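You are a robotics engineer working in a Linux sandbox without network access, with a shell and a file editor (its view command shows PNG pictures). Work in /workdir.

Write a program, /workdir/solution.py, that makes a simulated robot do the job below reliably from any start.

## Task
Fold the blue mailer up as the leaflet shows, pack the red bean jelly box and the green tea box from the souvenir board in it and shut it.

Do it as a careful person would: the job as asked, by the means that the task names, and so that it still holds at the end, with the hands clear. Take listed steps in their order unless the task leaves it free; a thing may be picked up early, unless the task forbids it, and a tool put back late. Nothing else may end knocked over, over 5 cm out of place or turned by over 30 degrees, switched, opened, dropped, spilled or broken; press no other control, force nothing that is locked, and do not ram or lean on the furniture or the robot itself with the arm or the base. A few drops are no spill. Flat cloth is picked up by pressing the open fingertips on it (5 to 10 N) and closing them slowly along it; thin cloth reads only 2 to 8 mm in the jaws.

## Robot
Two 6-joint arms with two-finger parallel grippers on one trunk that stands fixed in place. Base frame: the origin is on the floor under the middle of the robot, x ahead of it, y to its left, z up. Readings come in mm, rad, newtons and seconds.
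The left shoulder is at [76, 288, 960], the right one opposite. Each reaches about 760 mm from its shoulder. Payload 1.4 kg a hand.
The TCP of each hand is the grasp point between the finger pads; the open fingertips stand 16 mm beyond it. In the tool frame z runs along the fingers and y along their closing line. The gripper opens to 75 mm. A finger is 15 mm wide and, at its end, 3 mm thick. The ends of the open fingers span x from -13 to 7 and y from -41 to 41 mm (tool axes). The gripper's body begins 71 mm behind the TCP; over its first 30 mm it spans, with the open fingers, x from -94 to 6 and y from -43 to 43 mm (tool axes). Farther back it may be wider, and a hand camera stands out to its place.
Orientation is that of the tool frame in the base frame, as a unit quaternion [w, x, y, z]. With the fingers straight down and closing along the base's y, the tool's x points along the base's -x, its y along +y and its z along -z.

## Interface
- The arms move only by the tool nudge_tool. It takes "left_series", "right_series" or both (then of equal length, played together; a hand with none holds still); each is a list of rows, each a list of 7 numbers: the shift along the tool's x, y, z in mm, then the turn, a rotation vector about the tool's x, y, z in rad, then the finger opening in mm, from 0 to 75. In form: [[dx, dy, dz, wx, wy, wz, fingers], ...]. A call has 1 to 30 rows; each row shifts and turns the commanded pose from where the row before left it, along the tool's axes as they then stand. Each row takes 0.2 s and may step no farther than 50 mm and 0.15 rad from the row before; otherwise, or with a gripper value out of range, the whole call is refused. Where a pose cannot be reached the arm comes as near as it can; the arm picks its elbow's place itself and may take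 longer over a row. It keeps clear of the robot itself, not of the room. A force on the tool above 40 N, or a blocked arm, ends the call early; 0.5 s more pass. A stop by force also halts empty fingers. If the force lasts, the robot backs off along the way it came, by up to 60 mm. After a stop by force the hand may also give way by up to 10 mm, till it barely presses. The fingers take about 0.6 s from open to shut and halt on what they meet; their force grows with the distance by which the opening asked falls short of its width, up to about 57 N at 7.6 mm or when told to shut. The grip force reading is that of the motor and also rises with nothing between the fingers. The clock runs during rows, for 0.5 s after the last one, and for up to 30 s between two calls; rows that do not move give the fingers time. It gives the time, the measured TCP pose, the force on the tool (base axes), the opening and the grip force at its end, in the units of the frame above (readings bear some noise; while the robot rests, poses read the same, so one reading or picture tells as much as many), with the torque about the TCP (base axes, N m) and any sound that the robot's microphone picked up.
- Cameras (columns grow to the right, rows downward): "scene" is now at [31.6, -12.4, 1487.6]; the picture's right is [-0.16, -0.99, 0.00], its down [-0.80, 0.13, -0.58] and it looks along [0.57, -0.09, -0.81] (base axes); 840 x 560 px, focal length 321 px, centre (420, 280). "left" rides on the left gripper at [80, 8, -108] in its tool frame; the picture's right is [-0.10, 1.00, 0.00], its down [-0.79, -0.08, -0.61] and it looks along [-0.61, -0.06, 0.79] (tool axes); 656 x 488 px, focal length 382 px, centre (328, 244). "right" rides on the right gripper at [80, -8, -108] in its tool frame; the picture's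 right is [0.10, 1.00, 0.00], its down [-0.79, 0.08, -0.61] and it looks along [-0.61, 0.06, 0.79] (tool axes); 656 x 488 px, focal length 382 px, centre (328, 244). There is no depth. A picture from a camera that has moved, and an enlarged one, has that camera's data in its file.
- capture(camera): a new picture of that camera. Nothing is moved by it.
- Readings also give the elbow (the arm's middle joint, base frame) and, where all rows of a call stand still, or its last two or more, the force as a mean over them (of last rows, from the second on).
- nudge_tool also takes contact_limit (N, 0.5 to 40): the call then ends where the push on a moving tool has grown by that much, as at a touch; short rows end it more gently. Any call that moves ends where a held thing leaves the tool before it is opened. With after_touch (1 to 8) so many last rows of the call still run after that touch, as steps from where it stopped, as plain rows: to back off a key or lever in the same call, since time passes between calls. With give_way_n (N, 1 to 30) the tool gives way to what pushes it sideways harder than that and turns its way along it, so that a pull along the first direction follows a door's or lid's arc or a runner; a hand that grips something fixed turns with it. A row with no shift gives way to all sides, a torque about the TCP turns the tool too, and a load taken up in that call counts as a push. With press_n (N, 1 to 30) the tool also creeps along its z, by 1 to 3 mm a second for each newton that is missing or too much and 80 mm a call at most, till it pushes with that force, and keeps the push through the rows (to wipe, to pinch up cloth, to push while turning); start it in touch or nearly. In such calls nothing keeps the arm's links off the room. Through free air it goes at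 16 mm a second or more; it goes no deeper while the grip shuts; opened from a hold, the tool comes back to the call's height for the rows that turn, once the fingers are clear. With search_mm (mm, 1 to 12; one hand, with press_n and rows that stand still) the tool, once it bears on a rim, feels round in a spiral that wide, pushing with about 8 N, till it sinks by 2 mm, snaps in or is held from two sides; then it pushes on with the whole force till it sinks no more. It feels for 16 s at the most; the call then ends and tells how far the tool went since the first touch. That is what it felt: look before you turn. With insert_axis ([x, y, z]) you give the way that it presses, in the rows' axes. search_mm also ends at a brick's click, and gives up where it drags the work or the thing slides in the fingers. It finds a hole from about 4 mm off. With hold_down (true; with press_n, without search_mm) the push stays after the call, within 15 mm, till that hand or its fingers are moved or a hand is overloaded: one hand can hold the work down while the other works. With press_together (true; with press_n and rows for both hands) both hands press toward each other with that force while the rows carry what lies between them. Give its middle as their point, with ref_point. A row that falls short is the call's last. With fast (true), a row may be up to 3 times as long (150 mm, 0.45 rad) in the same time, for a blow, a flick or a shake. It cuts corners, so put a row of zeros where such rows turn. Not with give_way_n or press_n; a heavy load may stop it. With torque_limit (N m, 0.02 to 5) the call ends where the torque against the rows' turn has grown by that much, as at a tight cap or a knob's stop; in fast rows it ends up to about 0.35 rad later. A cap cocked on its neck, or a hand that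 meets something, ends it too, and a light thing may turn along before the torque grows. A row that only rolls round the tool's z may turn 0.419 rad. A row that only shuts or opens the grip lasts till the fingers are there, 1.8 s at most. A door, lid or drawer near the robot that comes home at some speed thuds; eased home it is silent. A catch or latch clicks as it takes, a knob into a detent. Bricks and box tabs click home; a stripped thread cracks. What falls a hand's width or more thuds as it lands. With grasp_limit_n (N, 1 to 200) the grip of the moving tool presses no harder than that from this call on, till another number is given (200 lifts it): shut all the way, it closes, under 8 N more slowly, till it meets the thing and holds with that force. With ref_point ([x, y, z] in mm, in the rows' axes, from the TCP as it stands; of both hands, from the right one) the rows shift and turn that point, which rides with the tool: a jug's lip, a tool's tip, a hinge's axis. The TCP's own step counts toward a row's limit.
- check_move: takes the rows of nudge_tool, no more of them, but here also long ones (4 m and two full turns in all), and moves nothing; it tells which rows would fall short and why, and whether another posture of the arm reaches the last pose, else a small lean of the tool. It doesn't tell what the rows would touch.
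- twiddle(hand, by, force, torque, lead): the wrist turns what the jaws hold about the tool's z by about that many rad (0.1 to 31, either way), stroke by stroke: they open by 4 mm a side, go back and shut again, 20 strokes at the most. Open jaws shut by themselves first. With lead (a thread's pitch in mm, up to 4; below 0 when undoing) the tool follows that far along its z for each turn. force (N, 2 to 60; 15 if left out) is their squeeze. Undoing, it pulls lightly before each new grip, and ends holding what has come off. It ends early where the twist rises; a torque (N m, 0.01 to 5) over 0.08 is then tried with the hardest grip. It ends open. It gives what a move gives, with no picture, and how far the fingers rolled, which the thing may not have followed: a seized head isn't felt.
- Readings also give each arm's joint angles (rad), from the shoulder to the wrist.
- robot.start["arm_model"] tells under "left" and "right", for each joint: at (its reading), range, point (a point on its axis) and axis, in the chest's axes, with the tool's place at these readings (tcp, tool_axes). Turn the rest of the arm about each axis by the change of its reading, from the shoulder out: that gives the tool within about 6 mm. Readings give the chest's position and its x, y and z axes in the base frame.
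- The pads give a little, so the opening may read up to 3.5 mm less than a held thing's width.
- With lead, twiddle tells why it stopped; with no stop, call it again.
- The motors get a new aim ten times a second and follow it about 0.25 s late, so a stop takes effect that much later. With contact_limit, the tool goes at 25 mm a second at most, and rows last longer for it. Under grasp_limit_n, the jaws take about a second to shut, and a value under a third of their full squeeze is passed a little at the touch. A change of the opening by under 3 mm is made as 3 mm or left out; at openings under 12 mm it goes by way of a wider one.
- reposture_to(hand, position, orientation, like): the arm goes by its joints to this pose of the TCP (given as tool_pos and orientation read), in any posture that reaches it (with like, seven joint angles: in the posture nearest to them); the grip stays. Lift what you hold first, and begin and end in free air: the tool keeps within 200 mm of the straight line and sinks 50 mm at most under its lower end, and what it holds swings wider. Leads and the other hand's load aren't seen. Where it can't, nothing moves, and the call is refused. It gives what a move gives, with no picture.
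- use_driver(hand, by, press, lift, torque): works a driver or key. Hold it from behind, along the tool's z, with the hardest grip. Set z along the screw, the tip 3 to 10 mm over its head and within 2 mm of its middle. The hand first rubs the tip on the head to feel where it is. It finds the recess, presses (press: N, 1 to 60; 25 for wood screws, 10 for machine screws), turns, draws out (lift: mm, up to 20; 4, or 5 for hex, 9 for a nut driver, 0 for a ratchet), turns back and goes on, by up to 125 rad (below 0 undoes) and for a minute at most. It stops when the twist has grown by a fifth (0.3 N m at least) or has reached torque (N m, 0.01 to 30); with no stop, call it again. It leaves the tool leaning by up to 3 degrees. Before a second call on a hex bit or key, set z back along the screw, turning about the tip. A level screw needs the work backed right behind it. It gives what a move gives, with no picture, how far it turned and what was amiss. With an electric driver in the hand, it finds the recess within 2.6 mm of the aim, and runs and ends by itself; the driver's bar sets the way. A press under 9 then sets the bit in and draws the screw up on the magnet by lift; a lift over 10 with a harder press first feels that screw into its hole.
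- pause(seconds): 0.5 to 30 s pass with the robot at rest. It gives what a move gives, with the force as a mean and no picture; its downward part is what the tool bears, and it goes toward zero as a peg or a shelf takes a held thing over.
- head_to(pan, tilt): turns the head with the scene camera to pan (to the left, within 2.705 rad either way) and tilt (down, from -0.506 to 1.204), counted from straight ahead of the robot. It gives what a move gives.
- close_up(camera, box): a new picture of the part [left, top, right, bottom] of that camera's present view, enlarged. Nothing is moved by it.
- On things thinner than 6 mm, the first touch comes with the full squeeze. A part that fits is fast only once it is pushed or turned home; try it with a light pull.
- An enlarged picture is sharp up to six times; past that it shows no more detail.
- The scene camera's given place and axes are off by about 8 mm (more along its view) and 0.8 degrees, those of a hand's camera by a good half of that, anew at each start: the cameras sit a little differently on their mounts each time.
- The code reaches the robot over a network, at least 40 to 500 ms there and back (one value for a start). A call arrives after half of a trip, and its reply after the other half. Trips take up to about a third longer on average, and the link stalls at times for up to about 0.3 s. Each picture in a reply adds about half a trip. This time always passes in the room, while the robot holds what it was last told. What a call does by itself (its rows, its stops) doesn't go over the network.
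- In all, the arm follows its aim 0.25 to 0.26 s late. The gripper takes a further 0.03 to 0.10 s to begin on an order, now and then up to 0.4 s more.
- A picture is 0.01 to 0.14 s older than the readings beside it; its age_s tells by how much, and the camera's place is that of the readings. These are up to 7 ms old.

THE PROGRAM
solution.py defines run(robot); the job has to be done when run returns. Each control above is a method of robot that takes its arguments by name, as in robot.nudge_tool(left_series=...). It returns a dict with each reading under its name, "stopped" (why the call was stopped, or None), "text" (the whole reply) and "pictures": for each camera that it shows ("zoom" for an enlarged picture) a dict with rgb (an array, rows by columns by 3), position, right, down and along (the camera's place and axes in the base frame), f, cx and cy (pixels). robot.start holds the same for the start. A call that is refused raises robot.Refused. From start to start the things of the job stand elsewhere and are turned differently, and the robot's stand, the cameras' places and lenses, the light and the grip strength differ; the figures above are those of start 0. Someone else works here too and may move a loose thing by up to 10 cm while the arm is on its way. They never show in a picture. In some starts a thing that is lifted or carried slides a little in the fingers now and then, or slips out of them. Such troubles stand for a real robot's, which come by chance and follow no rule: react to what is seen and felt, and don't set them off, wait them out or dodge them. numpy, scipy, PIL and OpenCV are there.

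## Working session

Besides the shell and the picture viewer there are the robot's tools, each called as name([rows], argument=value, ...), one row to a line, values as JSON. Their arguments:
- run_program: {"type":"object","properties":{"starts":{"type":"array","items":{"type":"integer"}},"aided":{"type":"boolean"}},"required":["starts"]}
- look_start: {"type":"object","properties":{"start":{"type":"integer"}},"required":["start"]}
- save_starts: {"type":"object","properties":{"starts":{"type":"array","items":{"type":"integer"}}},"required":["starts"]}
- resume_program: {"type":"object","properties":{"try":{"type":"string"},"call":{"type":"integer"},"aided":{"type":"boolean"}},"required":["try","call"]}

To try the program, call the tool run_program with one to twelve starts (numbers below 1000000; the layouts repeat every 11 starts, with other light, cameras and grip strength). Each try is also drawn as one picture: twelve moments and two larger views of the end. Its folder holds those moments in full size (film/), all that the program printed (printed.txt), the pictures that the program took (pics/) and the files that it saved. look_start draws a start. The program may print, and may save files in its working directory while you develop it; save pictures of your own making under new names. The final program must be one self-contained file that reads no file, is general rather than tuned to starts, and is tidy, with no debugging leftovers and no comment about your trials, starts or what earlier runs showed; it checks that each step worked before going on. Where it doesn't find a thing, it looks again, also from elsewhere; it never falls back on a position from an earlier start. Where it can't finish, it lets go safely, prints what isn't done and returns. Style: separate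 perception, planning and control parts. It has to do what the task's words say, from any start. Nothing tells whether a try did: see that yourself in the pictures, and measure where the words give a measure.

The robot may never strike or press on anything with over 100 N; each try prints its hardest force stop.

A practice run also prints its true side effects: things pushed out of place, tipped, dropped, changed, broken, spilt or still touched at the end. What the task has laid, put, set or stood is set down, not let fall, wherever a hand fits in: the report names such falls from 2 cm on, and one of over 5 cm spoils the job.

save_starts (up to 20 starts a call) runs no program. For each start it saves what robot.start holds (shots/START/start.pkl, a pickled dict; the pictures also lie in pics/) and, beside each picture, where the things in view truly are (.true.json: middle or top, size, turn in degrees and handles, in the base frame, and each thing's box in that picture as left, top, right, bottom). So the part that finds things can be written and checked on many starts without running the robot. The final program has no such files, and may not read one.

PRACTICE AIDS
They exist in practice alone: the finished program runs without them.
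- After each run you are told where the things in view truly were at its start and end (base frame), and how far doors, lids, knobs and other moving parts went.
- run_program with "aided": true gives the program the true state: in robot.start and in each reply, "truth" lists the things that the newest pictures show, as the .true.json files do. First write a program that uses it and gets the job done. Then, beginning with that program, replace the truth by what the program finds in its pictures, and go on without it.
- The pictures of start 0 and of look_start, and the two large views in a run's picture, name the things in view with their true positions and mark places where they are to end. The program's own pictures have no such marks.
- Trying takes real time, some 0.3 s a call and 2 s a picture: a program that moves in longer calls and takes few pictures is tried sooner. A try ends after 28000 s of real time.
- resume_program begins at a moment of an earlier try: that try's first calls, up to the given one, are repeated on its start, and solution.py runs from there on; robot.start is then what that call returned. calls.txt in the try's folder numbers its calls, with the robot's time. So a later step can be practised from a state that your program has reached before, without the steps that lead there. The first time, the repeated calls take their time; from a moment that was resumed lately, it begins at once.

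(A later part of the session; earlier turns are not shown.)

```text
start 5009: the program ran to its end; ended at 1348 s after 767 calls; force stops 0; side effects: none; picture: runs/104_start5009/film.png
truly, at the start (base frame, mm): blue mailer middle [455.0, -51.0, 736.0], turned -117.0 degrees; red bean jelly box middle [440.0, -319.0, 751.0], turned -151.0 degrees; blue mailer inside top [458.0, -53.0, 738.0], turned -117.0 degrees; green tea box middle [486.0, -404.0, 750.0], turned -151.0 degrees; blue mailer front wall middle [376.0, -11.0, 736.0], turned to 0.0 degrees (shut 90.0, open 0.0); blue mailer right front ear middle [324.0, -113.0, 736.0], turned to -0.0 degrees (shut 90.0, open 0.0); blue mailer left front ear middle [429.0, 91.0, 736.0], turned to -0.0 degrees (shut 90.0, open 0.0); blue mailer right outer wall middle [397.0, -163.0, 736.0], turned to -0.0 degrees (shut 90.0, open 0.0); blue mailer left outer wall middle [512.0, 61.0, 736.0], turned to -0.0 degrees (shut 90.0, open 0.0); blue mailer right wall top middle [381.0, -195.0, 736.0], turned to 0.0 degrees (shut 90.0, open 0.0); blue mailer left wall top middle [529.0, 93.0, 736.0], turned to 0.0 degrees (shut 90.0, open 0.0); blue mailer right inner wall middle [365.0, -226.0, 736.0], turned to 0.0 degrees (shut 90.0, open 0.0); blue mailer back wall middle [534.0, -92.0, 736.0], turned to -0.0 degrees (shut 90.0, open 0.0); blue mailer left inner wall middle [545.0, 124.0, 736.0], turned to 0.0 degrees (shut 90.0, open 0.0); blue mailer right back ear middle [480.0, -193.0, 736.0], turned to 0.0 degrees (shut 90.0, open 0.0); blue mailer left back ear middle [585.0, 11.0, 736.0], turned to 0.0 degrees (shut 90.0, open 0.0)
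truly, at the end (base frame, mm): blue mailer middle [443.0, 113.0, 736.0], turned -63.0 degrees; souvenir board middle [465.0, -364.0, 740.0], turned -151.0 degrees; blue mailer left wall top middle [402.0, 194.0, 801.0], turned to 91.0 degrees (shut 90.0, open 0.0); blue mailer left outer wall middle [400.0, 197.0, 769.0], turned to 89.6 degrees (shut 90.0, open 0.0); blue mailer left inner wall middle [403.0, 190.0, 769.0], turned to 88.4 degrees (shut 90.0, open 0.0); blue mailer left front ear middle [373.0, 179.0, 768.0], turned to 89.5 degrees (shut 90.0, open 0.0); blue mailer left lid wing middle [408.0, 184.0, 775.0], turned to 97.7 degrees (shut 90.0, open 0.0); blue mailer lid middle [443.0, 114.0, 799.0], turned to 91.4 degrees (shut 90.0, open 0.0)
truly, parts that move: blue mailer front wall turns from 90 (shut) to 0 (open) degrees: 0 at the start, 0 to 142.3 on the way, 89.4 at the end; blue mailer right front ear turns from 90 (shut) to 0 (open) degrees: -0 at the start, -12.4 to 152.1 on the way, 89.5 at the end; blue mailer left front ear turns from 90 (shut) to 0 (open) degrees: -0 at the start, -12.4 to 153.1 on the way, 89.5 at the end; blue mailer right outer wall turns from 90 (shut) to 0 (open) degrees: -0 at the start, -0.1 to 90.4 on the way, 89.6 at the end; blue mailer left outer wall turns from 90 (shut) to 0 (open) degrees: -0 at the start, -0 to 90.4 on the way, 89.6 at the end; blue mailer right wall top turns from 90 (shut) to 0 (open) degrees: 0 at the start, -0.1 to 99.3 on the way, 87.4 at the end; blue mailer left wall top turns from 90 (shut) to 0 (open) degrees: 0 at the start, 0 to 91 on the way, 91 at the end; blue mailer right inner wall turns from 90 (shut) to 0 (open) degrees: 0 at the start, 0 to 107.9 on the way, 92 at the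 end
DONE rais-front ~ rais-tuck lift-lid ! fold-the fold-the fold-bearL ~ fold-bearR fold-fearL fold-fearR rais-L set-back roll-L rais-R roll-R pack-red ! pack-red pack-green fold-wingL fold-wingR bend-tuck ~ tuck-lid shut-lid The mailer is folded up, packed and shut. cpu 113 wall 1925

start 2010: the program ran to its end; ended at 1669 s after 963 calls; force stops 1, the hardest at 40 N; side effects: none; picture: runs/104_start2010/film.png
truly, at the start (base frame, mm): blue mailer middle [451.0, 256.0, 744.0], turned -89.0 degrees; red bean jelly box middle [445.0, -146.0, 759.0], turned -98.0 degrees; blue mailer inside top [455.0, 256.0, 746.0], turned -89.0 degrees; green tea box middle [542.0, -159.0, 758.0], turned -98.0 degrees; blue mailer front wall middle [362.0, 255.0, 744.0], turned to 0.0 degrees (shut 90.0, open 0.0); blue mailer right front ear middle [365.0, 140.0, 744.0], turned to -0.0 degrees (shut 90.0, open 0.0); blue mailer right outer wall middle [453.0, 130.0, 744.0], turned to -0.0 degrees (shut 90.0, open 0.0); blue mailer right wall top middle [453.0, 94.0, 744.0], turned to 0.0 degrees (shut 90.0, open 0.0); blue mailer left front ear middle [361.0, 370.0, 744.0], turned to -0.0 degrees (shut 90.0, open 0.0); blue mailer right inner wall middle [454.0, 59.0, 744.0], turned to 0.0 degrees (shut 90.0, open 0.0); blue mailer back wall middle [540.0, 257.0, 744.0], turned to -0.0 degrees (shut 90.0, open 0.0); blue mailer right back ear middle [540.0, 142.0, 744.0], turned to 0.0 degrees (shut 90.0, open 0.0); blue mailer left outer wall middle [449.0, 382.0, 744.0], turned to -0.0 degrees (shut 90.0, open 0.0); blue mailer left wall top middle [448.0, 418.0, 744.0], turned to 0.0 degrees (shut 90.0, open 0.0); blue mailer left back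 ear middle [537.0, 372.0, 744.0], turned to 0.0 degrees (shut 90.0, open 0.0); blue mailer lid middle [627.0, 259.0, 744.0], turned to -0.0 degrees (shut 90.0, open 0.0)
truly, at the end (base frame, mm): blue mailer middle [438.0, 102.0, 744.0], turned -88.0 degrees; red bean jelly box middle [504.0, -135.0, 759.0], turned -104.0 degrees; blue mailer inside top [442.0, 102.0, 746.0], turned -88.0 degrees; green tea box middle [551.0, -143.0, 758.0], turned -104.0 degrees; blue mailer left lid wing middle [493.0, 210.0, 864.0], turned to 0.1 degrees (shut 90.0, open 0.0); blue mailer left wall top middle [436.0, 192.0, 810.0], turned to 83.3 degrees (shut 90.0, open 0.0); blue mailer left outer wall middle [435.0, 196.0, 777.0], turned to 89.6 degrees (shut 90.0, open 0.0); blue mailer left inner wall middle [436.0, 188.0, 778.0], turned to 96.0 degrees (shut 90.0, open 0.0); blue mailer tuck flap middle [494.0, 104.0, 948.0], turned to 6.3 degrees (shut 90.0, open 0.0)
truly, parts that move: blue mailer front wall turns from 90 (shut) to 0 (open) degrees: 0 at the start, -0.4 to 141.3 on the way, 89.1 at the end; blue mailer right front ear turns from 90 (shut) to 0 (open) degrees: -0 at the start, -10.2 to 151.5 on the way, 89.5 at the end; blue mailer right outer wall turns from 90 (shut) to 0 (open) degrees: -0 at the start, -0.1 to 90.4 on the way, 89.6 at the end; blue mailer right wall top turns from 90 (shut) to 0 (open) degrees: 0 at the start, -0.3 to 99.6 on the way, 83.7 at the end; blue mailer left front ear turns from 90 (shut) to 0 (open) degrees: -0 at the start, -12.3 to 154.5 on the way, 89.5 at the end; blue mailer right inner wall turns from 90 (shut) to 0 (open) degrees: 0 at the start, 0 to 109.8 on the way, 95.6 at the end; blue mailer back wall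 turns from 90 (shut) to 0 (open) degrees: -0 at the start, -0 to 157 on the way, 89.4 at the end; blue mailer right back ear turns from 90 (shut) to 0 (open) degrees: 0 at the start, -61.1 to 143 on the way, 89.5 at the end
DONE rais-fearL ~ rais-front rais-tuck lift-lid flat-fearL ~ fold-the fold-the ~ fold-the ~ fold-bearL ~ fold-bearR fold-fearL fold-fearR rais-L set-back roll-L rais-R ~ roll-R roll-R pack-red ! pack-red ! pack-red ! pack-red ! pack-red ! pack-red ! pack-red ! Gave up (could not pack the red bean jelly box): the red bean jelly box is not packed, the cpu 155 wall 2169

start 6000: the program ran to its end; ended at 1534 s after 747 calls; force stops 0; side effects: none; picture: runs/104_start6000/film.png
truly, at the start (base frame, mm): blue mailer middle [441.0, 222.0, 742.0], turned -67.0 degrees; red bean jelly box middle [571.0, -101.0, 756.0], turned -116.0 degrees; blue mailer inside top [444.0, 224.0, 744.0], turned -67.0 degrees; green tea box middle [663.0, -146.0, 756.0], turned -116.0 degrees; blue mailer front wall middle [359.0, 187.0, 742.0], turned to 0.0 degrees (shut 90.0, open 0.0); blue mailer left front ear middle [314.0, 293.0, 742.0], turned to -0.0 degrees (shut 90.0, open 0.0); blue mailer left outer wall middle [390.0, 338.0, 742.0], turned to -0.0 degrees (shut 90.0, open 0.0); blue mailer right front ear middle [406.0, 82.0, 742.0], turned to -0.0 degrees (shut 90.0, open 0.0); blue mailer left wall top middle [376.0, 371.0, 742.0], turned to 0.0 degrees (shut 90.0, open 0.0); blue mailer right outer wall middle [491.0, 107.0, 742.0], turned to -0.0 degrees (shut 90.0, open 0.0); blue mailer back wall middle [522.0, 258.0, 742.0], turned to -0.0 degrees (shut 90.0, open 0.0); blue mailer left inner wall middle [362.0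, 403.0, 742.0], turned to 0.0 degrees (shut 90.0, open 0.0); blue mailer left back ear middle [475.0, 363.0, 742.0], turned to 0.0 degrees (shut 90.0, open 0.0); blue mailer right wall top middle [505.0, 74.0, 742.0], turned to 0.0 degrees (shut 90.0, open 0.0); blue mailer right back ear middle [567.0, 152.0, 742.0], turned to 0.0 degrees (shut 90.0, open 0.0); blue mailer right inner wall middle [519.0, 41.0, 742.0], turned to 0.0 degrees (shut 90.0, open 0.0)
truly, at the end (base frame, mm): blue mailer middle [425.0, 77.0, 742.0], turned -91.0 degrees; red bean jelly box middle [435.0, 107.0, 753.0], turned 180.0 degrees; green tea box middle [432.0, 50.0, 753.0], turned 178.0 degrees; blue mailer left wall top middle [426.0, 168.0, 807.0], turned to 85.7 degrees (shut 90.0, open 0.0); blue mailer left front ear middle [394.0, 168.0, 774.0], turned to 89.5 degrees (shut 90.0, open 0.0); blue mailer left outer wall middle [426.0, 171.0, 775.0], turned to 89.6 degrees (shut 90.0, open 0.0); blue mailer left inner wall middle [426.0, 164.0, 776.0], turned to 93.7 degrees (shut 90.0, open 0.0); blue mailer left lid wing middle [427.0, 156.0, 781.0], turned to 97.9 degrees (shut 90.0, open 0.0)
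truly, parts that move: blue mailer front wall turns from 90 (shut) to 0 (open) degrees: 0 at the start, 0 to 140.5 on the way, 89.4 at the end; blue mailer left front ear turns from 90 (shut) to 0 (open) degrees: -0 at the start, -8.5 to 146.5 on the way, 89.5 at the end; blue mailer left outer wall turns from 90 (shut) to 0 (open) degrees: -0 at the start, -0 to 90.4 on the way, 89.6 at the end; blue mailer right front ear turns from 90 (shut) to 0 (open) degrees: -0 at the start, -8.5 to 152.4 on the way, 89.5 at the end; blue mailer left wall top turns from 90 (shut) to 0 (open) degrees: 0 at the start, -0.1 to 98.7 on the way, 85.7 at the end; blue mailer right outer wall turns from 90 (shut) to 0 (open) degrees: -0 at the start, -0.1 to 90.4 on the way, 89.6 at the end; blue mailer back wall turns from 90 (shut) to 0 (open) degrees: -0 at the start, -0.1 to 148.7 on the way, 91 at the end; blue mailer left inner wall turns from 90 (shut) to 0 (open) degrees: 0 at the start, 0 to 108.6 on the way, 93.7 at the end
DONE rais-front rais-front ~ rais-tuck ~ lift-lid fold-the fold-the ~ ~ fold-bearL fold-bearR fold-fearL fold-fearR rais-L set-back roll-L rais-R roll-R pack-red pack-green fold-wingL fold-wingR bend-tuck tuck-lid shut-lid The mailer is folded up, packed and shut. cpu 138 wall 2117

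start 6004: the program ran to its end; ended at 1541 s after 813 calls; force stops 0; side effects: none; picture: runs/104_start6004/film.png
truly, at the start (base frame, mm): blue mailer middle [380.0, 290.0, 748.0], turned -90.0 degrees; red bean jelly box middle [583.0, -46.0, 763.0], turned 47.0 degrees; blue mailer inside top [384.0, 290.0, 749.0], turned -90.0 degrees; green tea box middle [511.0, 20.0, 763.0], turned 47.0 degrees; blue mailer front wall middle [291.0, 290.0, 748.0], turned to 0.0 degrees (shut 90.0, open 0.0); blue mailer left front ear middle [293.0, 405.0, 748.0], turned to -0.0 degrees (shut 90.0, open 0.0); blue mailer left outer wall middle [380.0, 416.0, 748.0], turned to -0.0 degrees (shut 90.0, open 0.0); blue mailer left wall top middle [381.0, 452.0, 748.0], turned to 0.0 degrees (shut 90.0, open 0.0); blue mailer back wall middle [469.0, 289.0, 748.0], turned to -0.0 degrees (shut 90.0, open 0.0); blue mailer right front ear middle [292.0, 175.0, 748.0], turned to -0.0 degrees (shut 90.0, open 0.0); blue mailer left back ear middle [468.0, 404.0, 748.0], turned to 0.0 degrees (shut 90.0, open 0.0); blue mailer right outer wall middle [379.0, 164.0, 748.0], turned to -0.0 degrees (shut 90.0, open 0.0); blue mailer left inner wall middle [381.0, 487.0, 748.0], turned to 0.0 degrees (shut 90.0, open 0.0); blue mailer right wall top middle [379.0, 128.0, 748.0], turned to 0.0 degrees (shut 90.0, open 0.0); blue mailer right back ear middle [467.0, 174.0, 748.0], turned to 0.0 degrees (shut 90.0, open 0.0); blue mailer lid middle [556.0, 289.0, 748.0], turned to -0.0 degrees (shut 90.0, open 0.0)
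truly, at the end (base frame, mm): blue mailer middle [382.0, 193.0, 748.0], turned -92.0 degrees; red bean jelly box middle [384.0, 162.0, 760.0], turned -2.0 degrees; blue mailer inside top [386.0, 193.0, 749.0], turned -92.0 degrees; green tea box middle [388.0, 224.0, 759.0], turned -2.0 degrees; blue mailer left wall top middle [385.0, 283.0, 813.0], turned to 94.2 degrees (shut 90.0, open 0.0); blue mailer left front ear middle [353.0, 284.0, 779.0], turned to 89.5 degrees (shut 90.0, open 0.0); blue mailer left outer wall middle [385.0, 286.0, 781.0], turned to 89.6 degrees (shut 90.0, open 0.0); blue mailer left inner wall middle [385.0, 279.0, 781.0], turned to 85.2 degrees (shut 90.0, open 0.0); blue mailer left lid wing middle [386.0, 272.0, 787.0], turned to 97.1 degrees (shut 90.0, open 0.0); blue mailer lid middle [382.0, 193.0, 811.0], turned to 91.4 degrees (shut 90.0, open 0.0); blue mailer front wall middle [325.0, 195.0, 780.0], turned to 89.4 degrees (shut 90.0, open 0.0); blue mailer tuck flap middle [328.0, 194.0, 779.0], turned to 88.2 degrees (shut 90.0, open 0.0); blue mailer back wall middle [438.0, 191.0, 781.0], turned to 91.0 degrees (shut 90.0, open 0.0); blue mailer right wall top middle [379.0, 103.0, 814.0], turned to 81.5 degrees (shut 90.0, open 0.0); blue mailer right lid wing middle [380.0, 114.0, 787.0], turned to 98.1 degrees (shut 90.0, open 0.0); blue mailer right front ear middle [347.0, 104.0, 779.0], turned to 89.5 degrees (shut 90.0, open 0.0)
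truly, parts that move: blue mailer front wall turns from 90 (shut) to 0 (open) degrees: 0 at the start, 0 to 135.9 on the way, 89.4 at the end; blue mailer left front ear turns from 90 (shut) to 0 (open) degrees: -0 at the start, -1.9 to 152.7 on the way, 89.5 at the end; blue mailer left outer wall turns from 90 (shut) to 0 (open) degrees: -0 at the start, -0.1 to 90.4 on the way, 89.6 at the end; blue mailer left wall top turns from 90 (shut) to 0 (open) degrees: 0 at the start, -0.1 to 97.8 on the way, 94.2 at the end; blue mailer back wall turns from 90 (shut) to 0 (open) degrees: -0 at the start, -0.9 to 147.5 on the way, 91 at the end; blue mailer right front ear turns from 90 (shut) to 0 (open) degrees: -0 at the start, -1.9 to 150.7 on the way, 89.5 at the end; blue mailer left back ear turns from 90 (shut) to 0 (open) degrees: 0 at the start, -11.6 to 148.3 on the way, 89.5 at the end; blue mailer right outer wall turns from 90 (shut) to 0 (open) degrees: -0 at the start, -0.1 to 90.4 on the way, 89.6 at the end
DONE rais-front rais-front ~ ! ~ rais-tuck ~ lift-lid ~ fold-the ~ fold-the ~ fold-bearL ~ fold-bearR fold-fearL fold-fearR rais-L set-back roll-L rais-R ~ roll-R pack-red pack-green fold-wingL fold-wingR bend-tuck tuck-lid shut-lid The mailer is folded up, packed and shut. cpu 172 wall 2165

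start 6005: the program ran to its end; ended at 1628 s after 886 calls; force stops 0; side effects: none; picture: runs/104_start6005/film.png
truly, at the start (base frame, mm): blue mailer middle [426.0, 267.0, 747.0], turned -61.0 degrees; red bean jelly box middle [577.0, -98.0, 762.0], turned 8.0 degrees; blue mailer inside top [430.0, 269.0, 748.0], turned -61.0 degrees; green tea box middle [564.0, -5.0, 761.0], turned 8.0 degrees; blue mailer front wall middle [349.0, 224.0, 747.0], turned to 0.0 degrees (shut 90.0, open 0.0); blue mailer left front ear middle [294.0, 325.0, 747.0], turned to -0.0 degrees (shut 90.0, open 0.0); blue mailer left outer wall middle [365.0, 377.0, 747.0], turned to -0.0 degrees (shut 90.0, open 0.0); blue mailer right front ear middle [406.0, 124.0, 747.0], turned to -0.0 degrees (shut 90.0, open 0.0); blue mailer left wall top middle [347.0, 409.0, 747.0], turned to 0.0 degrees (shut 90.0, open 0.0); blue mailer right outer wall middle [488.0, 157.0, 747.0], turned to -0.0 degrees (shut 90.0, open 0.0); blue mailer left inner wall middle [330.0, 439.0, 747.0], turned to 0.0 degrees (shut 90.0, open 0.0); blue mailer back wall middle [504.0, 311.0, 747.0], turned to -0.0 degrees (shut 90.0, open 0.0); blue mailer left back ear middle [447.0, 411.0, 747.0], turned to 0.0 degrees (shut 90.0, open 0.0); blue mailer right wall top middle [505.0, 126.0, 747.0], turned to 0.0 degrees (shut 90.0, open 0.0); blue mailer right back ear middle [559.0, 210.0, 747.0], turned to 0.0 degrees (shut 90.0, open 0.0); blue mailer right inner wall middle [523.0, 95.0, 747.0], turned to 0.0 degrees (shut 90.0, open 0.0)
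truly, at the end (base frame, mm): blue mailer middle [409.0, 189.0, 747.0], turned -63.0 degrees; red bean jelly box middle [430.0, 166.0, 759.0], turned 27.0 degrees; blue mailer inside top [413.0, 190.0, 748.0], turned -63.0 degrees; green tea box middle [404.0, 219.0, 758.0], turned 26.0 degrees; blue mailer left wall top middle [369.0, 269.0, 812.0], turned to 87.5 degrees (shut 90.0, open 0.0); blue mailer left outer wall middle [367.0, 272.0, 780.0], turned to 89.6 degrees (shut 90.0, open 0.0); blue mailer left inner wall middle [370.0, 266.0, 780.0], turned to 91.9 degrees (shut 90.0, open 0.0); blue mailer left front ear middle [340.0, 255.0, 778.0], turned to 89.5 degrees (shut 90.0, open 0.0); blue mailer left lid wing middle [375.0, 260.0, 786.0], turned to 97.1 degrees (shut 90.0, open 0.0); blue mailer lid middle [409.0, 189.0, 810.0], turned to 91.4 degrees (shut 90.0, open 0.0); blue mailer back wall middle [459.0, 214.0, 780.0], turned to 91.0 degrees (shut 90.0, open 0.0); blue mailer tuck flap middle [361.0, 164.0, 778.0], turned to 88.2 degrees (shut 90.0, open 0.0); blue mailer front wall middle [358.0, 163.0, 779.0], turned to 89.4 degrees (shut 90.0, open 0.0); blue mailer right wall top middle [450.0, 108.0, 812.0], turned to 84.3 degrees (shut 90.0, open 0.0); blue mailer right lid wing middle [445.0, 119.0, 786.0], turned to 98.3 degrees (shut 90.0, open 0.0)
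truly, parts that move: blue mailer front wall turns from 90 (shut) to 0 (open) degrees: 0 at the start, 0 to 140.6 on the way, 89.4 at the end; blue mailer left front ear turns from 90 (shut) to 0 (open) degrees: -0 at the start, -8.7 to 149.8 on the way, 89.5 at the end; blue mailer left outer wall turns from 90 (shut) to 0 (open) degrees: -0 at the start, -0 to 90.4 on the way, 89.6 at the end; blue mailer right front ear turns from 90 (shut) to 0 (open) degrees: -0 at the start, -8.7 to 154.9 on the way, 89.5 at the end; blue mailer left wall top turns from 90 (shut) to 0 (open) degrees: 0 at the start, 0 to 98 on the way, 87.5 at the end; blue mailer right outer wall turns from 90 (shut) to 0 (open) degrees: -0 at the start, -0 to 90.4 on the way, 89.6 at the end; blue mailer left inner wall turns from 90 (shut) to 0 (open) degrees: 0 at the start, 0 to 103.2 on the way, 91.9 at the end; blue mailer back wall turns from 90 (shut) to 0 (open) degrees: -0 at the start, -0.1 to 152.7 on the way, 91 at the end
DONE rais-front rais-front ~ rais-tuck lift-lid ~ fold-the ~ fold-the fold-the ~ fold-bearL ~ fold-bearR fold-fearL fold-fearR rais-L set-back set-back set-back roll-L rais-R roll-R pack-red ~ pack-green fold-wingL fold-wingR bend-tuck tuck-lid shut-lid The mailer is folded up, packed and shut. cpu 187 wall 2309

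start 6006: the program ran to its end; ended at 1642 s after 754 calls; force stops 0; side effects: none; picture: runs/104_start6006/film.png
truly, at the start (base frame, mm): blue mailer middle [442.0, 122.0, 744.0], turned -74.0 degrees; red bean jelly box middle [491.0, -261.0, 760.0], turned -116.0 degrees; blue mailer inside top [446.0, 123.0, 746.0], turned -74.0 degrees; green tea box middle [579.0, -303.0, 759.0], turned -116.0 degrees; blue mailer front wall middle [357.0, 97.0, 744.0], turned to 0.0 degrees (shut 90.0, open 0.0); blue mailer left front ear middle [326.0, 208.0, 744.0], turned to -0.0 degrees (shut 90.0, open 0.0); blue mailer right front ear middle [390.0, -13.0, 744.0], turned to -0.0 degrees (shut 90.0, open 0.0); blue mailer left outer wall middle [407.0, 243.0, 744.0], turned to -0.0 degrees (shut 90.0, open 0.0); blue mailer left wall top middle [397.0, 277.0, 744.0], turned to 0.0 degrees (shut 90.0, open 0.0); blue mailer right outer wall middle [477.0, 1.0, 744.0], turned to -0.0 degrees (shut 90.0, open 0.0); blue mailer left inner wall middle [387.0, 311.0, 744.0], turned to 0.0 degrees (shut 90.0, open 0.0); blue mailer back wall middle [528.0, 147.0, 744.0], turned to -0.0 degrees (shut 90.0, open 0.0); blue mailer right wall top middle [487.0, -33.0, 744.0], turned to 0.0 degrees (shut 90.0, open 0.0); blue mailer left back ear middle [494.0, 257.0, 744.0], turned to 0.0 degrees (shut 90.0, open 0.0); blue mailer right inner wall middle [497.0, -67.0, 744.0], turned to 0.0 degrees (shut 90.0, open 0.0); blue mailer right back ear middle [558.0, 36.0, 744.0], turned to 0.0 degrees (shut 90.0, open 0.0)
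truly, at the end (base frame, mm): blue mailer middle [438.0, 113.0, 744.0], turned -62.0 degrees; red bean jelly box middle [429.0, 141.0, 757.0], turned -151.0 degrees; green tea box middle [456.0, 89.0, 756.0], turned -152.0 degrees; blue mailer left wall top middle [396.0, 193.0, 809.0], turned to 89.5 degrees (shut 90.0, open 0.0); blue mailer left outer wall middle [395.0, 196.0, 777.0], turned to 89.6 degrees (shut 90.0, open 0.0); blue mailer left inner wall middle [398.0, 190.0, 777.0], turned to 89.9 degrees (shut 90.0, open 0.0); blue mailer left front ear middle [368.0, 178.0, 776.0], turned to 89.5 degrees (shut 90.0, open 0.0); blue mailer left lid wing middle [403.0, 183.0, 783.0], turned to 99.8 degrees (shut 90.0, open 0.0); souvenir board middle [537.0, -283.0, 748.0], turned -116.0 degrees; blue mailer lid middle [439.0, 114.0, 807.0], turned to 91.4 degrees (shut 90.0, open 0.0)
truly, parts that move: blue mailer front wall turns from 90 (shut) to 0 (open) degrees: 0 at the start, 0 to 144.9 on the way, 89.4 at the end; blue mailer left front ear turns from 90 (shut) to 0 (open) degrees: -0 at the start, -18.9 to 152.1 on the way, 89.5 at the end; blue mailer right front ear turns from 90 (shut) to 0 (open) degrees: -0 at the start, -18.9 to 150.5 on the way, 89.5 at the end; blue mailer left outer wall turns from 90 (shut) to 0 (open) degrees: -0 at the start, -0 to 90.4 on the way, 89.6 at the end; blue mailer left wall top turns from 90 (shut) to 0 (open) degrees: 0 at the start, 0 to 98.3 on the way, 89.5 at the end; blue mailer right outer wall turns from 90 (shut) to 0 (open) degrees: -0 at the start, -0 to 90.4 on the way, 89.6 at the end; blue mailer left inner wall turns from 90 (shut) to 0 (open) degrees: 0 at the start, 0 to 108.1 on the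 way, 89.9 at the end; blue mailer back wall turns from 90 (shut) to 0 (open) degrees: -0 at the start, -0 to 148.7 on the way, 91 at the end
DONE rais-front ~ rais-tuck ~ lift-lid fold-the fold-the ~ fold-bearL fold-bearR fold-fearL fold-fearR rais-L set-back roll-L rais-R roll-R pack-red pack-green fold-wingL fold-wingR bend-tuck ~ tuck-lid shut-lid The mailer is folded up, packed and shut. cpu 126 wall 2272

start 6007: the program ran to its end; ended at 1309 s after 706 calls; force stops 0; side effects: none; picture: runs/104_start6007/film.png
truly, at the start (base frame, mm): blue mailer middle [415.0, 178.0, 748.0], turned -67.0 degrees; red bean jelly box middle [588.0, -74.0, 762.0], turned -170.0 degrees; blue mailer inside top [418.0, 179.0, 749.0], turned -67.0 degrees; green tea box middle [604.0, -161.0, 762.0], turned -170.0 degrees; blue mailer left front ear middle [289.0, 249.0, 748.0], turned to -0.0 degrees (shut 90.0, open 0.0); blue mailer left outer wall middle [365.0, 293.0, 748.0], turned to -0.0 degrees (shut 90.0, open 0.0); blue mailer front wall middle [333.0, 143.0, 748.0], turned to 0.0 degrees (shut 90.0, open 0.0); blue mailer left wall top middle [351.0, 326.0, 748.0], turned to 0.0 degrees (shut 90.0, open 0.0); blue mailer left inner wall middle [337.0, 359.0, 748.0], turned to 0.0 degrees (shut 90.0, open 0.0); blue mailer left back ear middle [450.0, 318.0, 748.0], turned to 0.0 degrees (shut 90.0, open 0.0); blue mailer back wall middle [497.0, 213.0, 748.0], turned to -0.0 degrees (shut 90.0, open 0.0); blue mailer right front ear middle [380.0, 37.0, 748.0], turned to -0.0 degrees (shut 90.0, open 0.0); blue mailer right outer wall middle [465.0, 62.0, 748.0], turned to -0.0 degrees (shut 90.0, open 0.0); blue mailer left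 lid wing middle [535.0, 345.0, 748.0], turned to 0.0 degrees (shut 90.0, open 0.0); blue mailer right back ear middle [541.0, 107.0, 748.0], turned to 0.0 degrees (shut 90.0, open 0.0); blue mailer right wall top middle [479.0, 29.0, 748.0], turned to 0.0 degrees (shut 90.0, open 0.0)
truly, at the end (base frame, mm): blue mailer middle [423.0, 93.0, 748.0], turned -97.0 degrees; red bean jelly box middle [424.0, 63.0, 759.0], turned 175.0 degrees; green tea box middle [429.0, 121.0, 759.0], turned 175.0 degrees; blue mailer left wall top middle [434.0, 182.0, 813.0], turned to 82.7 degrees (shut 90.0, open 0.0); blue mailer left front ear middle [403.0, 186.0, 779.0], turned to 89.5 degrees (shut 90.0, open 0.0); blue mailer left outer wall middle [434.0, 186.0, 781.0], turned to 89.6 degrees (shut 90.0, open 0.0); blue mailer left inner wall middle [434.0, 178.0, 782.0], turned to 96.6 degrees (shut 90.0, open 0.0); blue mailer left lid wing middle [434.0, 170.0, 787.0], turned to 98.6 degrees (shut 90.0, open 0.0); blue mailer front wall middle [367.0, 99.0, 780.0], turned to 89.3 degrees (shut 90.0, open 0.0); blue mailer tuck flap middle [370.0, 99.0, 779.0], turned to 88.1 degrees (shut 90.0, open 0.0); blue mailer lid middle [424.0, 93.0, 811.0], turned to 91.4 degrees (shut 90.0, open 0.0)
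truly, parts that move: blue mailer left front ear turns from 90 (shut) to 0 (open) degrees: -0 at the start, -11 to 149 on the way, 89.5 at the end; blue mailer left outer wall turns from 90 (shut) to 0 (open) degrees: -0 at the start, -0.1 to 90.4 on the way, 89.6 at the end; blue mailer front wall turns from 90 (shut) to 0 (open) degrees: 0 at the start, 0 to 141.7 on the way, 89.3 at the end; blue mailer left wall top turns from 90 (shut) to 0 (open) degrees: 0 at the start, 0 to 98.2 on the way, 82.7 at the end; blue mailer left inner wall turns from 90 (shut) to 0 (open) degrees: 0 at the start, 0 to 106.7 on the way, 96.6 at the end; blue mailer left back ear turns from 90 (shut) to 0 (open) degrees: 0 at the start, -27.8 to 140.6 on the way, 89.5 at the end; blue mailer back wall turns from 90 (shut) to 0 (open) degrees: -0 at the start, -0 to 147.8 on the way, 91 at the end; blue mailer right front ear turns from 90 (shut) to 0 (open) degrees: -0 at the start, -11 to 151.2 on the way, 89.5 at the end
DONE rais-front ~ rais-tuck lift-lid fold-the fold-the ~ fold-bearL fold-bearR fold-fearL fold-fearR rais-R set-back roll-R rais-L bend-wingL roll-L pack-red pack-green fold-wingL fold-wingR bend-tuck tuck-lid shut-lid The mailer is folded up, packed and shut. cpu 120 wall 1866

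start 6009: the program ran to its end; ended at 1522 s after 767 calls; force stops 0; side effects: none; picture: runs/104_start6009/film.png
truly, at the start (base frame, mm): blue mailer middle [460.0, 40.0, 743.0], turned -128.0 degrees; red bean jelly box middle [440.0, -352.0, 758.0], turned -147.0 degrees; blue mailer inside top [463.0, 37.0, 744.0], turned -128.0 degrees; green tea box middle [492.0, -430.0, 757.0], turned -147.0 degrees; blue mailer left front ear middle [462.0, 184.0, 743.0], turned to -0.0 degrees (shut 90.0, open 0.0); souvenir board middle [467.0, -393.0, 746.0], turned -147.0 degrees; blue mailer front wall middle [390.0, 94.0, 743.0], turned to 0.0 degrees (shut 90.0, open 0.0); blue mailer left inner wall middle [582.0, 195.0, 743.0], turned to 0.0 degrees (shut 90.0, open 0.0); blue mailer left wall top middle [560.0, 167.0, 743.0], turned to 0.0 degrees (shut 90.0, open 0.0); blue mailer left outer wall middle [538.0, 139.0, 743.0], turned to -0.0 degrees (shut 90.0, open 0.0)
truly, at the end (base frame, mm): blue mailer middle [452.0, 101.0, 743.0], turned -55.0 degrees; souvenir board middle [467.0, -393.0, 746.0], turned -147.0 degrees; blue mailer left wall top middle [401.0, 175.0, 808.0], turned to 90.5 degrees (shut 90.0, open 0.0); blue mailer left outer wall middle [399.0, 178.0, 775.0], turned to 89.6 degrees (shut 90.0, open 0.0); blue mailer left lid wing middle [409.0, 166.0, 782.0], turned to 99.5 degrees (shut 90.0, open 0.0); blue mailer left front ear middle [375.0, 157.0, 774.0], turned to 89.5 degrees (shut 90.0, open 0.0)
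truly, parts that move: blue mailer left front ear turns from 90 (shut) to 0 (open) degrees: -0 at the start, -9.3 to 150.7 on the way, 89.5 at the end; blue mailer front wall turns from 90 (shut) to 0 (open) degrees: 0 at the start, 0 to 140.9 on the way, 89.2 at the end; blue mailer left inner wall turns from 90 (shut) to 0 (open) degrees: 0 at the start, 0 to 108.6 on the way, 88.9 at the end; blue mailer left wall top turns from 90 (shut) to 0 (open) degrees: 0 at the start, 0 to 98.1 on the way, 90.5 at the end; blue mailer left outer wall turns from 90 (shut) to 0 (open) degrees: -0 at the start, -0 to 90.4 on the way, 89.6 at the end; blue mailer left back ear turns from 90 (shut) to 0 (open) degrees: 0 at the start, -33.7 to 151.2 on the way, 89.5 at the end; blue mailer right front ear turns from 90 (shut) to 0 (open) degrees: -0 at the start, -9.3 to 153.2 on the way, 89.5 at the end; blue mailer back wall turns from 90 (shut) to 0 (open) degrees: -0 at the start, -0 to 149.5 on the way, 91.2 at the end
DONE rais-front ~ rais-tuck ~ lift-lid fold-the fold-the ~ fold-bearL fold-bearR fold-fearL fold-fearR rais-L ~ set-back roll-L rais-R roll-R pack-red pack-green fold-wingL fold-wingR ~ bend-tuck tuck-lid shut-lid shut-lid The mailer is folded up, packed and shut. cpu 142 wall 2126

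start 6015: the program ran to its end; ended at 1597 s after 799 calls; force stops 0; side effects: none; picture: runs/104_start6015/film.png
truly, at the start (base frame, mm): blue mailer middle [380.0, 290.0, 748.0], turned -90.0 degrees; red bean jelly box middle [583.0, -46.0, 763.0], turned 47.0 degrees; blue mailer inside top [384.0, 290.0, 749.0], turned -90.0 degrees; green tea box middle [511.0, 20.0, 763.0], turned 47.0 degrees; blue mailer front wall middle [291.0, 290.0, 748.0], turned to 0.0 degrees (shut 90.0, open 0.0); blue mailer left front ear middle [293.0, 405.0, 748.0], turned to -0.0 degrees (shut 90.0, open 0.0); blue mailer left outer wall middle [381.0, 416.0, 748.0], turned to -0.0 degrees (shut 90.0, open 0.0); blue mailer back wall middle [469.0, 289.0, 748.0], turned to -0.0 degrees (shut 90.0, open 0.0); blue mailer right front ear middle [292.0, 175.0, 748.0], turned to -0.0 degrees (shut 90.0, open 0.0); blue mailer right outer wall middle [379.0, 164.0, 748.0], turned to -0.0 degrees (shut 90.0, open 0.0); blue mailer left wall top middle [381.0, 451.0, 748.0], turned to 0.0 degrees (shut 90.0, open 0.0); blue mailer left back ear middle [468.0, 404.0, 748.0], turned to 0.0 degrees (shut 90.0, open 0.0); blue mailer left inner wall middle [381.0, 487.0, 748.0], turned to 0.0 degrees (shut 90.0, open 0.0); blue mailer right wall top middle [379.0, 128.0, 748.0], turned to 0.0 degrees (shut 90.0, open 0.0); blue mailer right back ear middle [467.0, 174.0, 748.0], turned to 0.0 degrees (shut 90.0, open 0.0); blue mailer right inner wall middle [379.0, 92.0, 748.0], turned to 0.0 degrees (shut 90.0, open 0.0)
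truly, at the end (base frame, mm): blue mailer middle [391.0, 195.0, 748.0], turned -61.0 degrees; red bean jelly box middle [412.0, 172.0, 760.0], turned 30.0 degrees; blue mailer inside top [395.0, 197.0, 749.0], turned -61.0 degrees; green tea box middle [384.0, 226.0, 759.0], turned 29.0 degrees; blue mailer left wall top middle [348.0, 274.0, 813.0], turned to 93.2 degrees (shut 90.0, open 0.0); blue mailer left outer wall middle [346.0, 277.0, 781.0], turned to 89.6 degrees (shut 90.0, open 0.0); blue mailer left inner wall middle [350.0, 270.0, 781.0], turned to 86.2 degrees (shut 90.0, open 0.0); blue mailer left lid wing middle [355.0, 264.0, 787.0], turned to 98.3 degrees (shut 90.0, open 0.0); blue mailer left front ear middle [320.0, 258.0, 779.0], turned to 89.5 degrees (shut 90.0, open 0.0); blue mailer lid middle [392.0, 195.0, 811.0], turned to 91.4 degrees (shut 90.0, open 0.0); blue mailer back wall middle [440.0, 222.0, 781.0], turned to 91.0 degrees (shut 90.0, open 0.0); blue mailer tuck flap middle [344.0, 169.0, 779.0], turned to 88.2 degrees (shut 90.0, open 0.0); blue mailer front wall middle [341.0, 167.0, 780.0], turned to 89.4 degrees (shut 90.0, open 0.0); blue mailer right wall top middle [435.0, 116.0, 814.0], turned to 81.6 degrees (shut 90.0, open 0.0); blue mailer right lid wing middle [431.0, 126.0, 787.0], turned to 96.4 degrees (shut 90.0, open 0.0); blue mailer right inner wall middle [433.0, 119.0, 782.0], turned to 97.7 degrees (shut 90.0, open 0.0)
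truly, parts that move: blue mailer front wall turns from 90 (shut) to 0 (open) degrees: 0 at the start, 0 to 137 on the way, 89.4 at the end; blue mailer left front ear turns from 90 (shut) to 0 (open) degrees: -0 at the start, -3.1 to 151.9 on the way, 89.5 at the end; blue mailer left outer wall turns from 90 (shut) to 0 (open) degrees: -0 at the start, -0.1 to 90.4 on the way, 89.6 at the end; blue mailer back wall turns from 90 (shut) to 0 (open) degrees: -0 at the start, -0 to 147.5 on the way, 91 at the end; blue mailer right front ear turns from 90 (shut) to 0 (open) degrees: -0 at the start, -3.1 to 149.9 on the way, 89.5 at the end; blue mailer right outer wall turns from 90 (shut) to 0 (open) degrees: -0 at the start, -0.1 to 90.4 on the way, 89.6 at the end; blue mailer left wall top turns from 90 (shut) to 0 (open) degrees: 0 at the start, -0.1 to 98.2 on the way, 93.2 at the end; blue mailer left back ear turns from 90 (shut) to 0 (open) degrees: 0 at the start, -12.1 to 141.9 on the way, 89.5 at the end
DONE rais-front rais-front ~ rais-tuck lift-lid ~ fold-the ~ fold-the ~ fold-bearL ~ fold-bearR fold-fearL fold-fearR rais-L set-back roll-L rais-R ~ roll-R ~ pack-red pack-green fold-wingL fold-wingR bend-tuck tuck-lid shut-lid The mailer is folded up, packed and shut. cpu 159 wall 2239
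```

```bash
cd /workdir && cp dev/sol_103.py solution.py; sed -n '/STEP bend the tuck/,$p' runs/104_start4006/log.txt | cut -c1-150 | grep -v "^  take\|PRINT Trying to bend" | head -95
```

```text
STEP bend the tuck flap: left 7.2 7.2 #688 t=1316
  bend_tuck #703 [ 31 113 173] g2/50 F7,13
  bend_tuck #705 [ 35  25 188] g28/0 F3,14
  bend_tuck #706 [ 32 -17 155] g28/0 F2,15
  bend_tuck #707 [ 29 -30 134] g28/0 F3,14
  bend_tuck #708 [ 29 -31 124] g28/0 F4,15
  bend_tuck #709 [ 28 -28 118] g28/0 F3,14
  bend_tuck #713 [ 35 -32 212] g28/0 F7,14
SAW #719 0.83 lid=-21 tuck=58 x=408 yaw=-99 
STEP tuck the lid in: left inf inf #719 t=1383
  SLIDE [405. 120.] -62 via [407. 133.] -81
  slide #729 [ 84 -30  45] g3/50 F7,2
  slide #731 [ 30 -61  73] g16/0 F3,2
SAW #735 0.70 tuck=55 wingL=97 x=405 y=117 yaw=-62 
STEP tuck the lid in: left 4.2 4.2 #735 t=1415
  tuck_in #743 [ 24 118 192] g75/0 F4,14
  tuck_in #746 [ 24  55 176] g65/0 F5,13
  tuck_in #749 [ 27  11 152] g57/0 F5,13
  tuck_in #752 [ 26 -20 122] g49/2 F7,12
  tuck_in #755 [ 22 -22 103] g46/2 F3,12
  tuck_in #758 [ 22 -28  89] g46/2 F10,13
  tuck_in #761 [ 27 -30  86] g46/0 F4,13
  tuck_in #763 [ -1 -32 113] g55/0 F4,13
SAW #769 0.66 lid=54 x=412 y=123 yaw=-68 
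STEP tuck the lid in: left 0.3 0.3 #769 t=1479
  tuck_in #780 [ 26 -27 122] g75/0 F10,13
  tuck_in #781 [ 24 -23 119] g65/0 F8,12
  tuck_in #784 [ 24 -21 121] g57/1 F7,12
  tuck_in #787 [ 24 -15 120] g48/2 F6,12
  tuck_in #790 [ 19 -21 102] g46/1 F1,13
  tuck_in #793 [ 29 -29  88] g46/1 F4,13
  tuck_in #795 [ 29 -30  81] g46/1 F6,10
  tuck_in #797 [ 19 -38 116] g54/0 F3,12
SAW #804 0.61 x=422 y=128 yaw=-74 
STEP tuck the lid in: left 0.3 0.3 #804 t=1543
  tuck_in #816 [ 24 -28 122] g74/0 F2,14
  tuck_in #819 [ 22 -23 116] g64/0 F3,15
  tuck_in #822 [ 24 -21 117] g57/1 F7,13
  tuck_in #825 [ 23 -16 119] g48/2 F8,13
  tuck_in #828 [ 22 -22 104] g46/2 F9,13
  tuck_in #831 [ 21 -29  88] g46/2 F6,13
  tuck_in #834 [ 23 -32  79] g46/1 F6,13
  tuck_in #836 [ 23 -37 117] g54/0 F3,13
SAW #842 0.61 x=429 yaw=-77 
STEP tuck the lid in: left 0.2 0.2 #842 t=1610
  tuck_in #851 [ 25 -27 125] g75/0 F3,14
  tuck_in #854 [ 23 -26 116] g64/1 F4,14
  tuck_in #857 [ 24 -21 118] g58/1 F5,14
  tuck_in #860 [ 23 -17 119] g48/2 F7,14
  tuck_in #863 [ 22 -27 102] g45/2 F9,13
  tuck_in #866 [ 18 -29  87] g45/1 F8,13
  tuck_in #869 [ 22 -32  78] g45/2 F3,11
  tuck_in #871 [ 25 -34 120] g55/0 F6,12
SAW #877 0.67 x=439 y=133 yaw=-82 
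STEP tuck the lid in: left 0.3 0.3 #877 t=1674
  tuck_in #892 [ 27 -27 122] g75/0 F11,15
  tuck_in #893 [ 24 -23 118] g65/1 F2,13
  tuck_in #896 [ 24 -22 117] g57/2 F7,15
  tuck_in #899 [ 23 -16 120] g48/2 F6,14
  tuck_in #902 [ 22 -25 102] g45/1 F3,14
  tuck_in #905 [ 22 -32  87] g48/2 F11,13
  tuck_in #908 [ 26 -31  79] g45/2 F2,13
  tuck_in #910 [ 23 -33 123] g54/0 F2,13
SAW #917 0.77 tuck=51 x=447 y=137 yaw=-84 
STEP bend the tuck flap: left inf inf #917 t=1746
SAW #927 0.80  ERR tuck-6
STEP bend the tuck flap: left inf inf #927 t=1759
SAW #937 0.78  ERR tuck-7
STEP bend the tuck flap: left inf inf #937 t=1771
SAW #947 0.79  ERR tuck-7
STEP bend the tuck flap: left inf inf #947 t=1783
SAW #958 0.72 tuck=46 ERR tuck-10
STEP bend the tuck flap: left inf inf #958 t=1797
SAW #968 0.71  ERR tuck-10
STEP bend the tuck flap: left inf inf #968 t=1809
SAW #978 0.81  ERR tuck-10
PRINT Gave up (could not bend the tuck flap): the lid is not shut.
```

```bash
cd /workdir && grep -n "GOOD" runs/104_start2010/log.txt | head -4 | cut -c1-140; sed -n '/STEP pack the red/,$p' runs/104_start2010/log.txt | sed 's/ \(back\|bear.\|fear.\|front\|inner.\|outer.\|top.\|wing.\|lid\|tuck\)=[-0-9]*//g' | cut -c1-170 | head -52
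```

```text
3:GOOD red (array([ 448.1, -146. ]), 83, array([89. , 35.1, 21. ])) err [ 1.1 -0.7 -0.5]
4:GOOD gre (array([ 544.8, -158.5]), 83, array([68.8, 38.6, 20.3])) err [ 0.8 -0.2  0. ]
262:GOOD red (array([ 448.2, -146. ]), 83, array([89.1, 35.1, 21. ])) err [ 1.2 -0.7 -0.5]
263:GOOD gre (array([ 495.8, -155.3]), 78, array([68.6, 37.4, 20.1])) err [ 1.9 -0.   0. ]
STEP pack the red bean jelly box: right 3.0 3.0 #658 t=1306
PRINT Trying to pack the red bean jelly box: the box is not where it was seen
  FAIL left miss [1.3 1.5 2.2] #661 [-393 -141  228] g0/0 F2,1 gw=-103 gx=492 gy=-156 x=438 y=102 yaw=-88
  FAIL right miss [-0.1 -0.3 -0.7] #663 [245  -1  59] g75/0 F1,2 
SAW #676 0.72  
GOOD red (array([ 448.2, -146. ]), 83, array([89.1, 35.1, 21. ])) err [ 1.2 -0.7 -0.5]
GOOD gre (array([ 495.8, -155.3]), 78, array([68.6, 37.4, 20.1])) err [ 1.9 -0.   0. ]
STEP pack the red bean jelly box: right 3.0 3.0 #684 t=1333
  pick #692 [244   3  26] g75/0 F18,2
  pick #694 [244  15  26] g49/0 F14,2 gx=494 rw=-101 rx=456
  pick #696 [242  18  26] g45/6 F12,3 gx=496 gy=-153 rw=-103 rx=459
  pack #699 [243  19 115] g16/0 F5,3
  set_down #702 [240  -1  30] g0/29 F10,3 
  set_down #704 [241   0 105] g10/0 F3,2 
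PRINT Trying to pack the red bean jelly box: the box is not in the fingers as it should be
  FAIL left miss [ 1.7  2.2 -0.6] #705 [-392 -141  226] g0/0 F2,3 
  FAIL right miss [ 1.2 -0.1 -0.6] #707 [241   0 105] g10/0 F3,2 
SAW #720 0.73  
GOOD red (array([ 462.9, -144.9]), 78, array([89.2, 35.1, 21. ])) err [ 1.  -0.6 -0.5]
GOOD gre (array([ 500.3, -152.4]), 78, array([68.3, 37. , 20.1])) err [ 2.3 -0.1  0. ]
STEP pack the red bean jelly box: right 3.1 3.1 #728 t=1387
  pick #734 [244  15  26] g74/0 F19,2 gx=498
  pick #736 [244  25  26] g50/6 F15,2 gx=501 gy=-151 rx=465 ry=-144
  pick #738 [243  27  26] g50/6 F14,2 gx=503 gy=-149
  pack #741 [245  28 116] g14/0 F3,2 gx=505 rx=468
  set_down #744 [241  13  30] g0/26 F8,3 
  set_down #746 [241  15 106] g10/0 F2,2 
PRINT Trying to pack the red bean jelly box: the box is not in the fingers as it should be
  FAIL left miss [ 0.7  0.8 -1.2] #747 [-393 -142  225] g0/0 F2,2 
  FAIL right miss [ 0.7 -0.5  0.9] #749 [241  15 106] g10/0 F2,2 
SAW #762 0.70  
GOOD red (array([ 472.2, -142.2]), 77, array([89.1, 35. , 21. ])) err [ 1.2  0.1 -0.5]
GOOD gre (array([ 509.6, -149.1]), 78, array([68.3, 37. , 20.1])) err [1.6 0.1 0. ]
STEP pack the red bean jelly box: right 3.1 3.1 #770 t=1438
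  UNSETTLED right [-2 -1 -1] [-2 -1 -3] [-1  0 -2] [3 0 1] [5 2 8] trim [-0.  -0.4  0.1 -0.2  0.2  0.2] lag [ 0.1 -0.4  0.4 -0.4  0.4  0.2] q [ 13.  33. 103.  24.  32. -5
  pick #780 [241  24  27] g74/0 F19,2 gx=507
  pick #782 [242  36  26] g49/1 F15,2 gx=513 rx=476
  pick #784 [240  37  26] g46/7 F14,2 gy=-147 rx=478 ry=-142
  pack #787 [240  38 118] g0/0 F5,2 gx=517 rx=480
  set_down #790 [237  23  31] g0/0 F11,3 
  set_down #792 [237  24 106] g10/0 F3,2 
PRINT Trying to pack the red bean jelly box: the box is not in the fingers as it should be
  FAIL left miss [ 1.   0.7 -1.3] #793 [-393 -142  225] g0/0 F2,3 
  FAIL right miss [-0.1 -1.4 -0.4] #795 [237  24 106] g10/0 F3,2 
SAW #808 0.70  
GOOD red (array([ 483.2, -140.9]), 76, array([89.1, 35. , 21. ])) err [ 1.2  0.3 -0.5]
GOOD gre (array([ 521. , -147.3]), 77, array([68.3, 37. , 20. ])) err [ 2.1 -0.1  0. ]
STEP pack the red bean jelly box: right 3.1 3.1 #816 t=1488
  pick #826 [241  35  26] g74/0 F18,3 
  pick #828 [241  47  25] g50/1 F14,1 gx=524 rx=487
  pick #830 [239  49  25] g46/7 F13,2 gx=527 gy=-145 rx=490 ry=-139
  pack #833 [244  50 115] g14/0 F5,3 
```

```bash
cd /workdir && ls runs/104_start4006/film; ls runs/104_start4006/pics | grep png | awk -F_ '$1>720' | tr '\n' ' ' | cut -c1-900; cat > /tmp/v3.py <<'EOF'
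import glob,os
from PIL import Image, ImageDraw
z=sorted(glob.glob(f'runs/104_start4006/pics/*_zoom.png'),key=lambda p:int(os.path.basename(p).split('_')[0]))[-13:-7]
W,H=540,360
im=Image.new('RGB',(W*3,H*2))
for k,f in enumerate(z):
    p=Image.open(f).convert('RGB').resize((W,H)); ImageDraw.Draw(p).text((3,3),os.path.basename(f),fill=(255,255,0)); im.paste(p,((k%3)*W,(k//3)*H))
im.save('/tmp/v4006.png')
EOF
python /tmp/v3.py; for r in runs/104_*; do echo $r $(grep -A12 "STEP tuck the lid in" $r/log.txt | grep "SAW" | cut -c1-60 | tail -2 | tr '\n' '|') $(grep -A14 "STEP bend the tuck" $r/log.txt | grep -o "tuck=[0-9]*" | head -1); done
```

```text
00_0s.png
01_138s.png
02_295s.png
03_558s.png
04_756s.png
05_1078s.png
06_1132s.png
07_1246s.png
08_1415s.png
09_1759s.png
10_1797s.png
11_1832s.png
1000_zoom.png 1010_scene.png 1011_zoom.png 1020_scene.png 1021_zoom.png 1030_scene.png 1031_zoom.png 740_scene.png 741_zoom.png 771_scene.png 772_zoom.png 787_scene.png 788_zoom.png 821_scene.png 822_zoom.png 856_scene.png 857_zoom.png 894_scene.png 895_zoom.png 929_scene.png 930_zoom.png 969_scene.png 970_zoom.png 979_scene.png 980_zoom.png 989_scene.png 990_zoom.png 999_scene.png 
runs/104_start2010
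runs/104_start4006 SAW #917 0.77 tuck=51 x=447 y=137 yaw=-84 |SAW #927 0.80 ERR tuck-6| tuck=58
runs/104_start5001 SAW #823 0.68 x=400 y=144 yaw=-62 |SAW #852 0.67 lid=66 tuck=103 | tuck=66
runs/104_start5009 SAW #717 0.73 x=449 y=118 yaw=-62 |SAW #755 0.70 lid=69 tuck=102 wingR=98 | tuck=66
runs/104_start5011 SAW #771 0.55 |SAW #772 0.21 bearR=-30 innerR=85 lid=37 outerR=49 tuck=79 w| tuck=67
runs/104_start6000 SAW #738 0.71 lid=69 tuck=102 x=425 | tuck=65
runs/104_start6004 SAW #802 0.80 lid=67 tuck=102 y=200 | tuck=68
runs/104_start6005 SAW #876 0.68 lid=87 tuck=91 ERR lid+23 tuck-14| tuck=64
runs/104_start6006 SAW #708 0.71 x=447 yaw=-62 |SAW #741 0.62 lid=70 tuck=101 | tuck=60
runs/104_start6007 SAW #694 0.88 lid=87 tuck=90 x=429 ERR lid+19 tuck-13| tuck=68
runs/104_start6009 SAW #743 0.74 lid=87 tuck=91 wingR=98 x=468 y=104 | tuck=
runs/104_start6015 SAW #789 0.69 lid=64 tuck=103 | tuck=64
```

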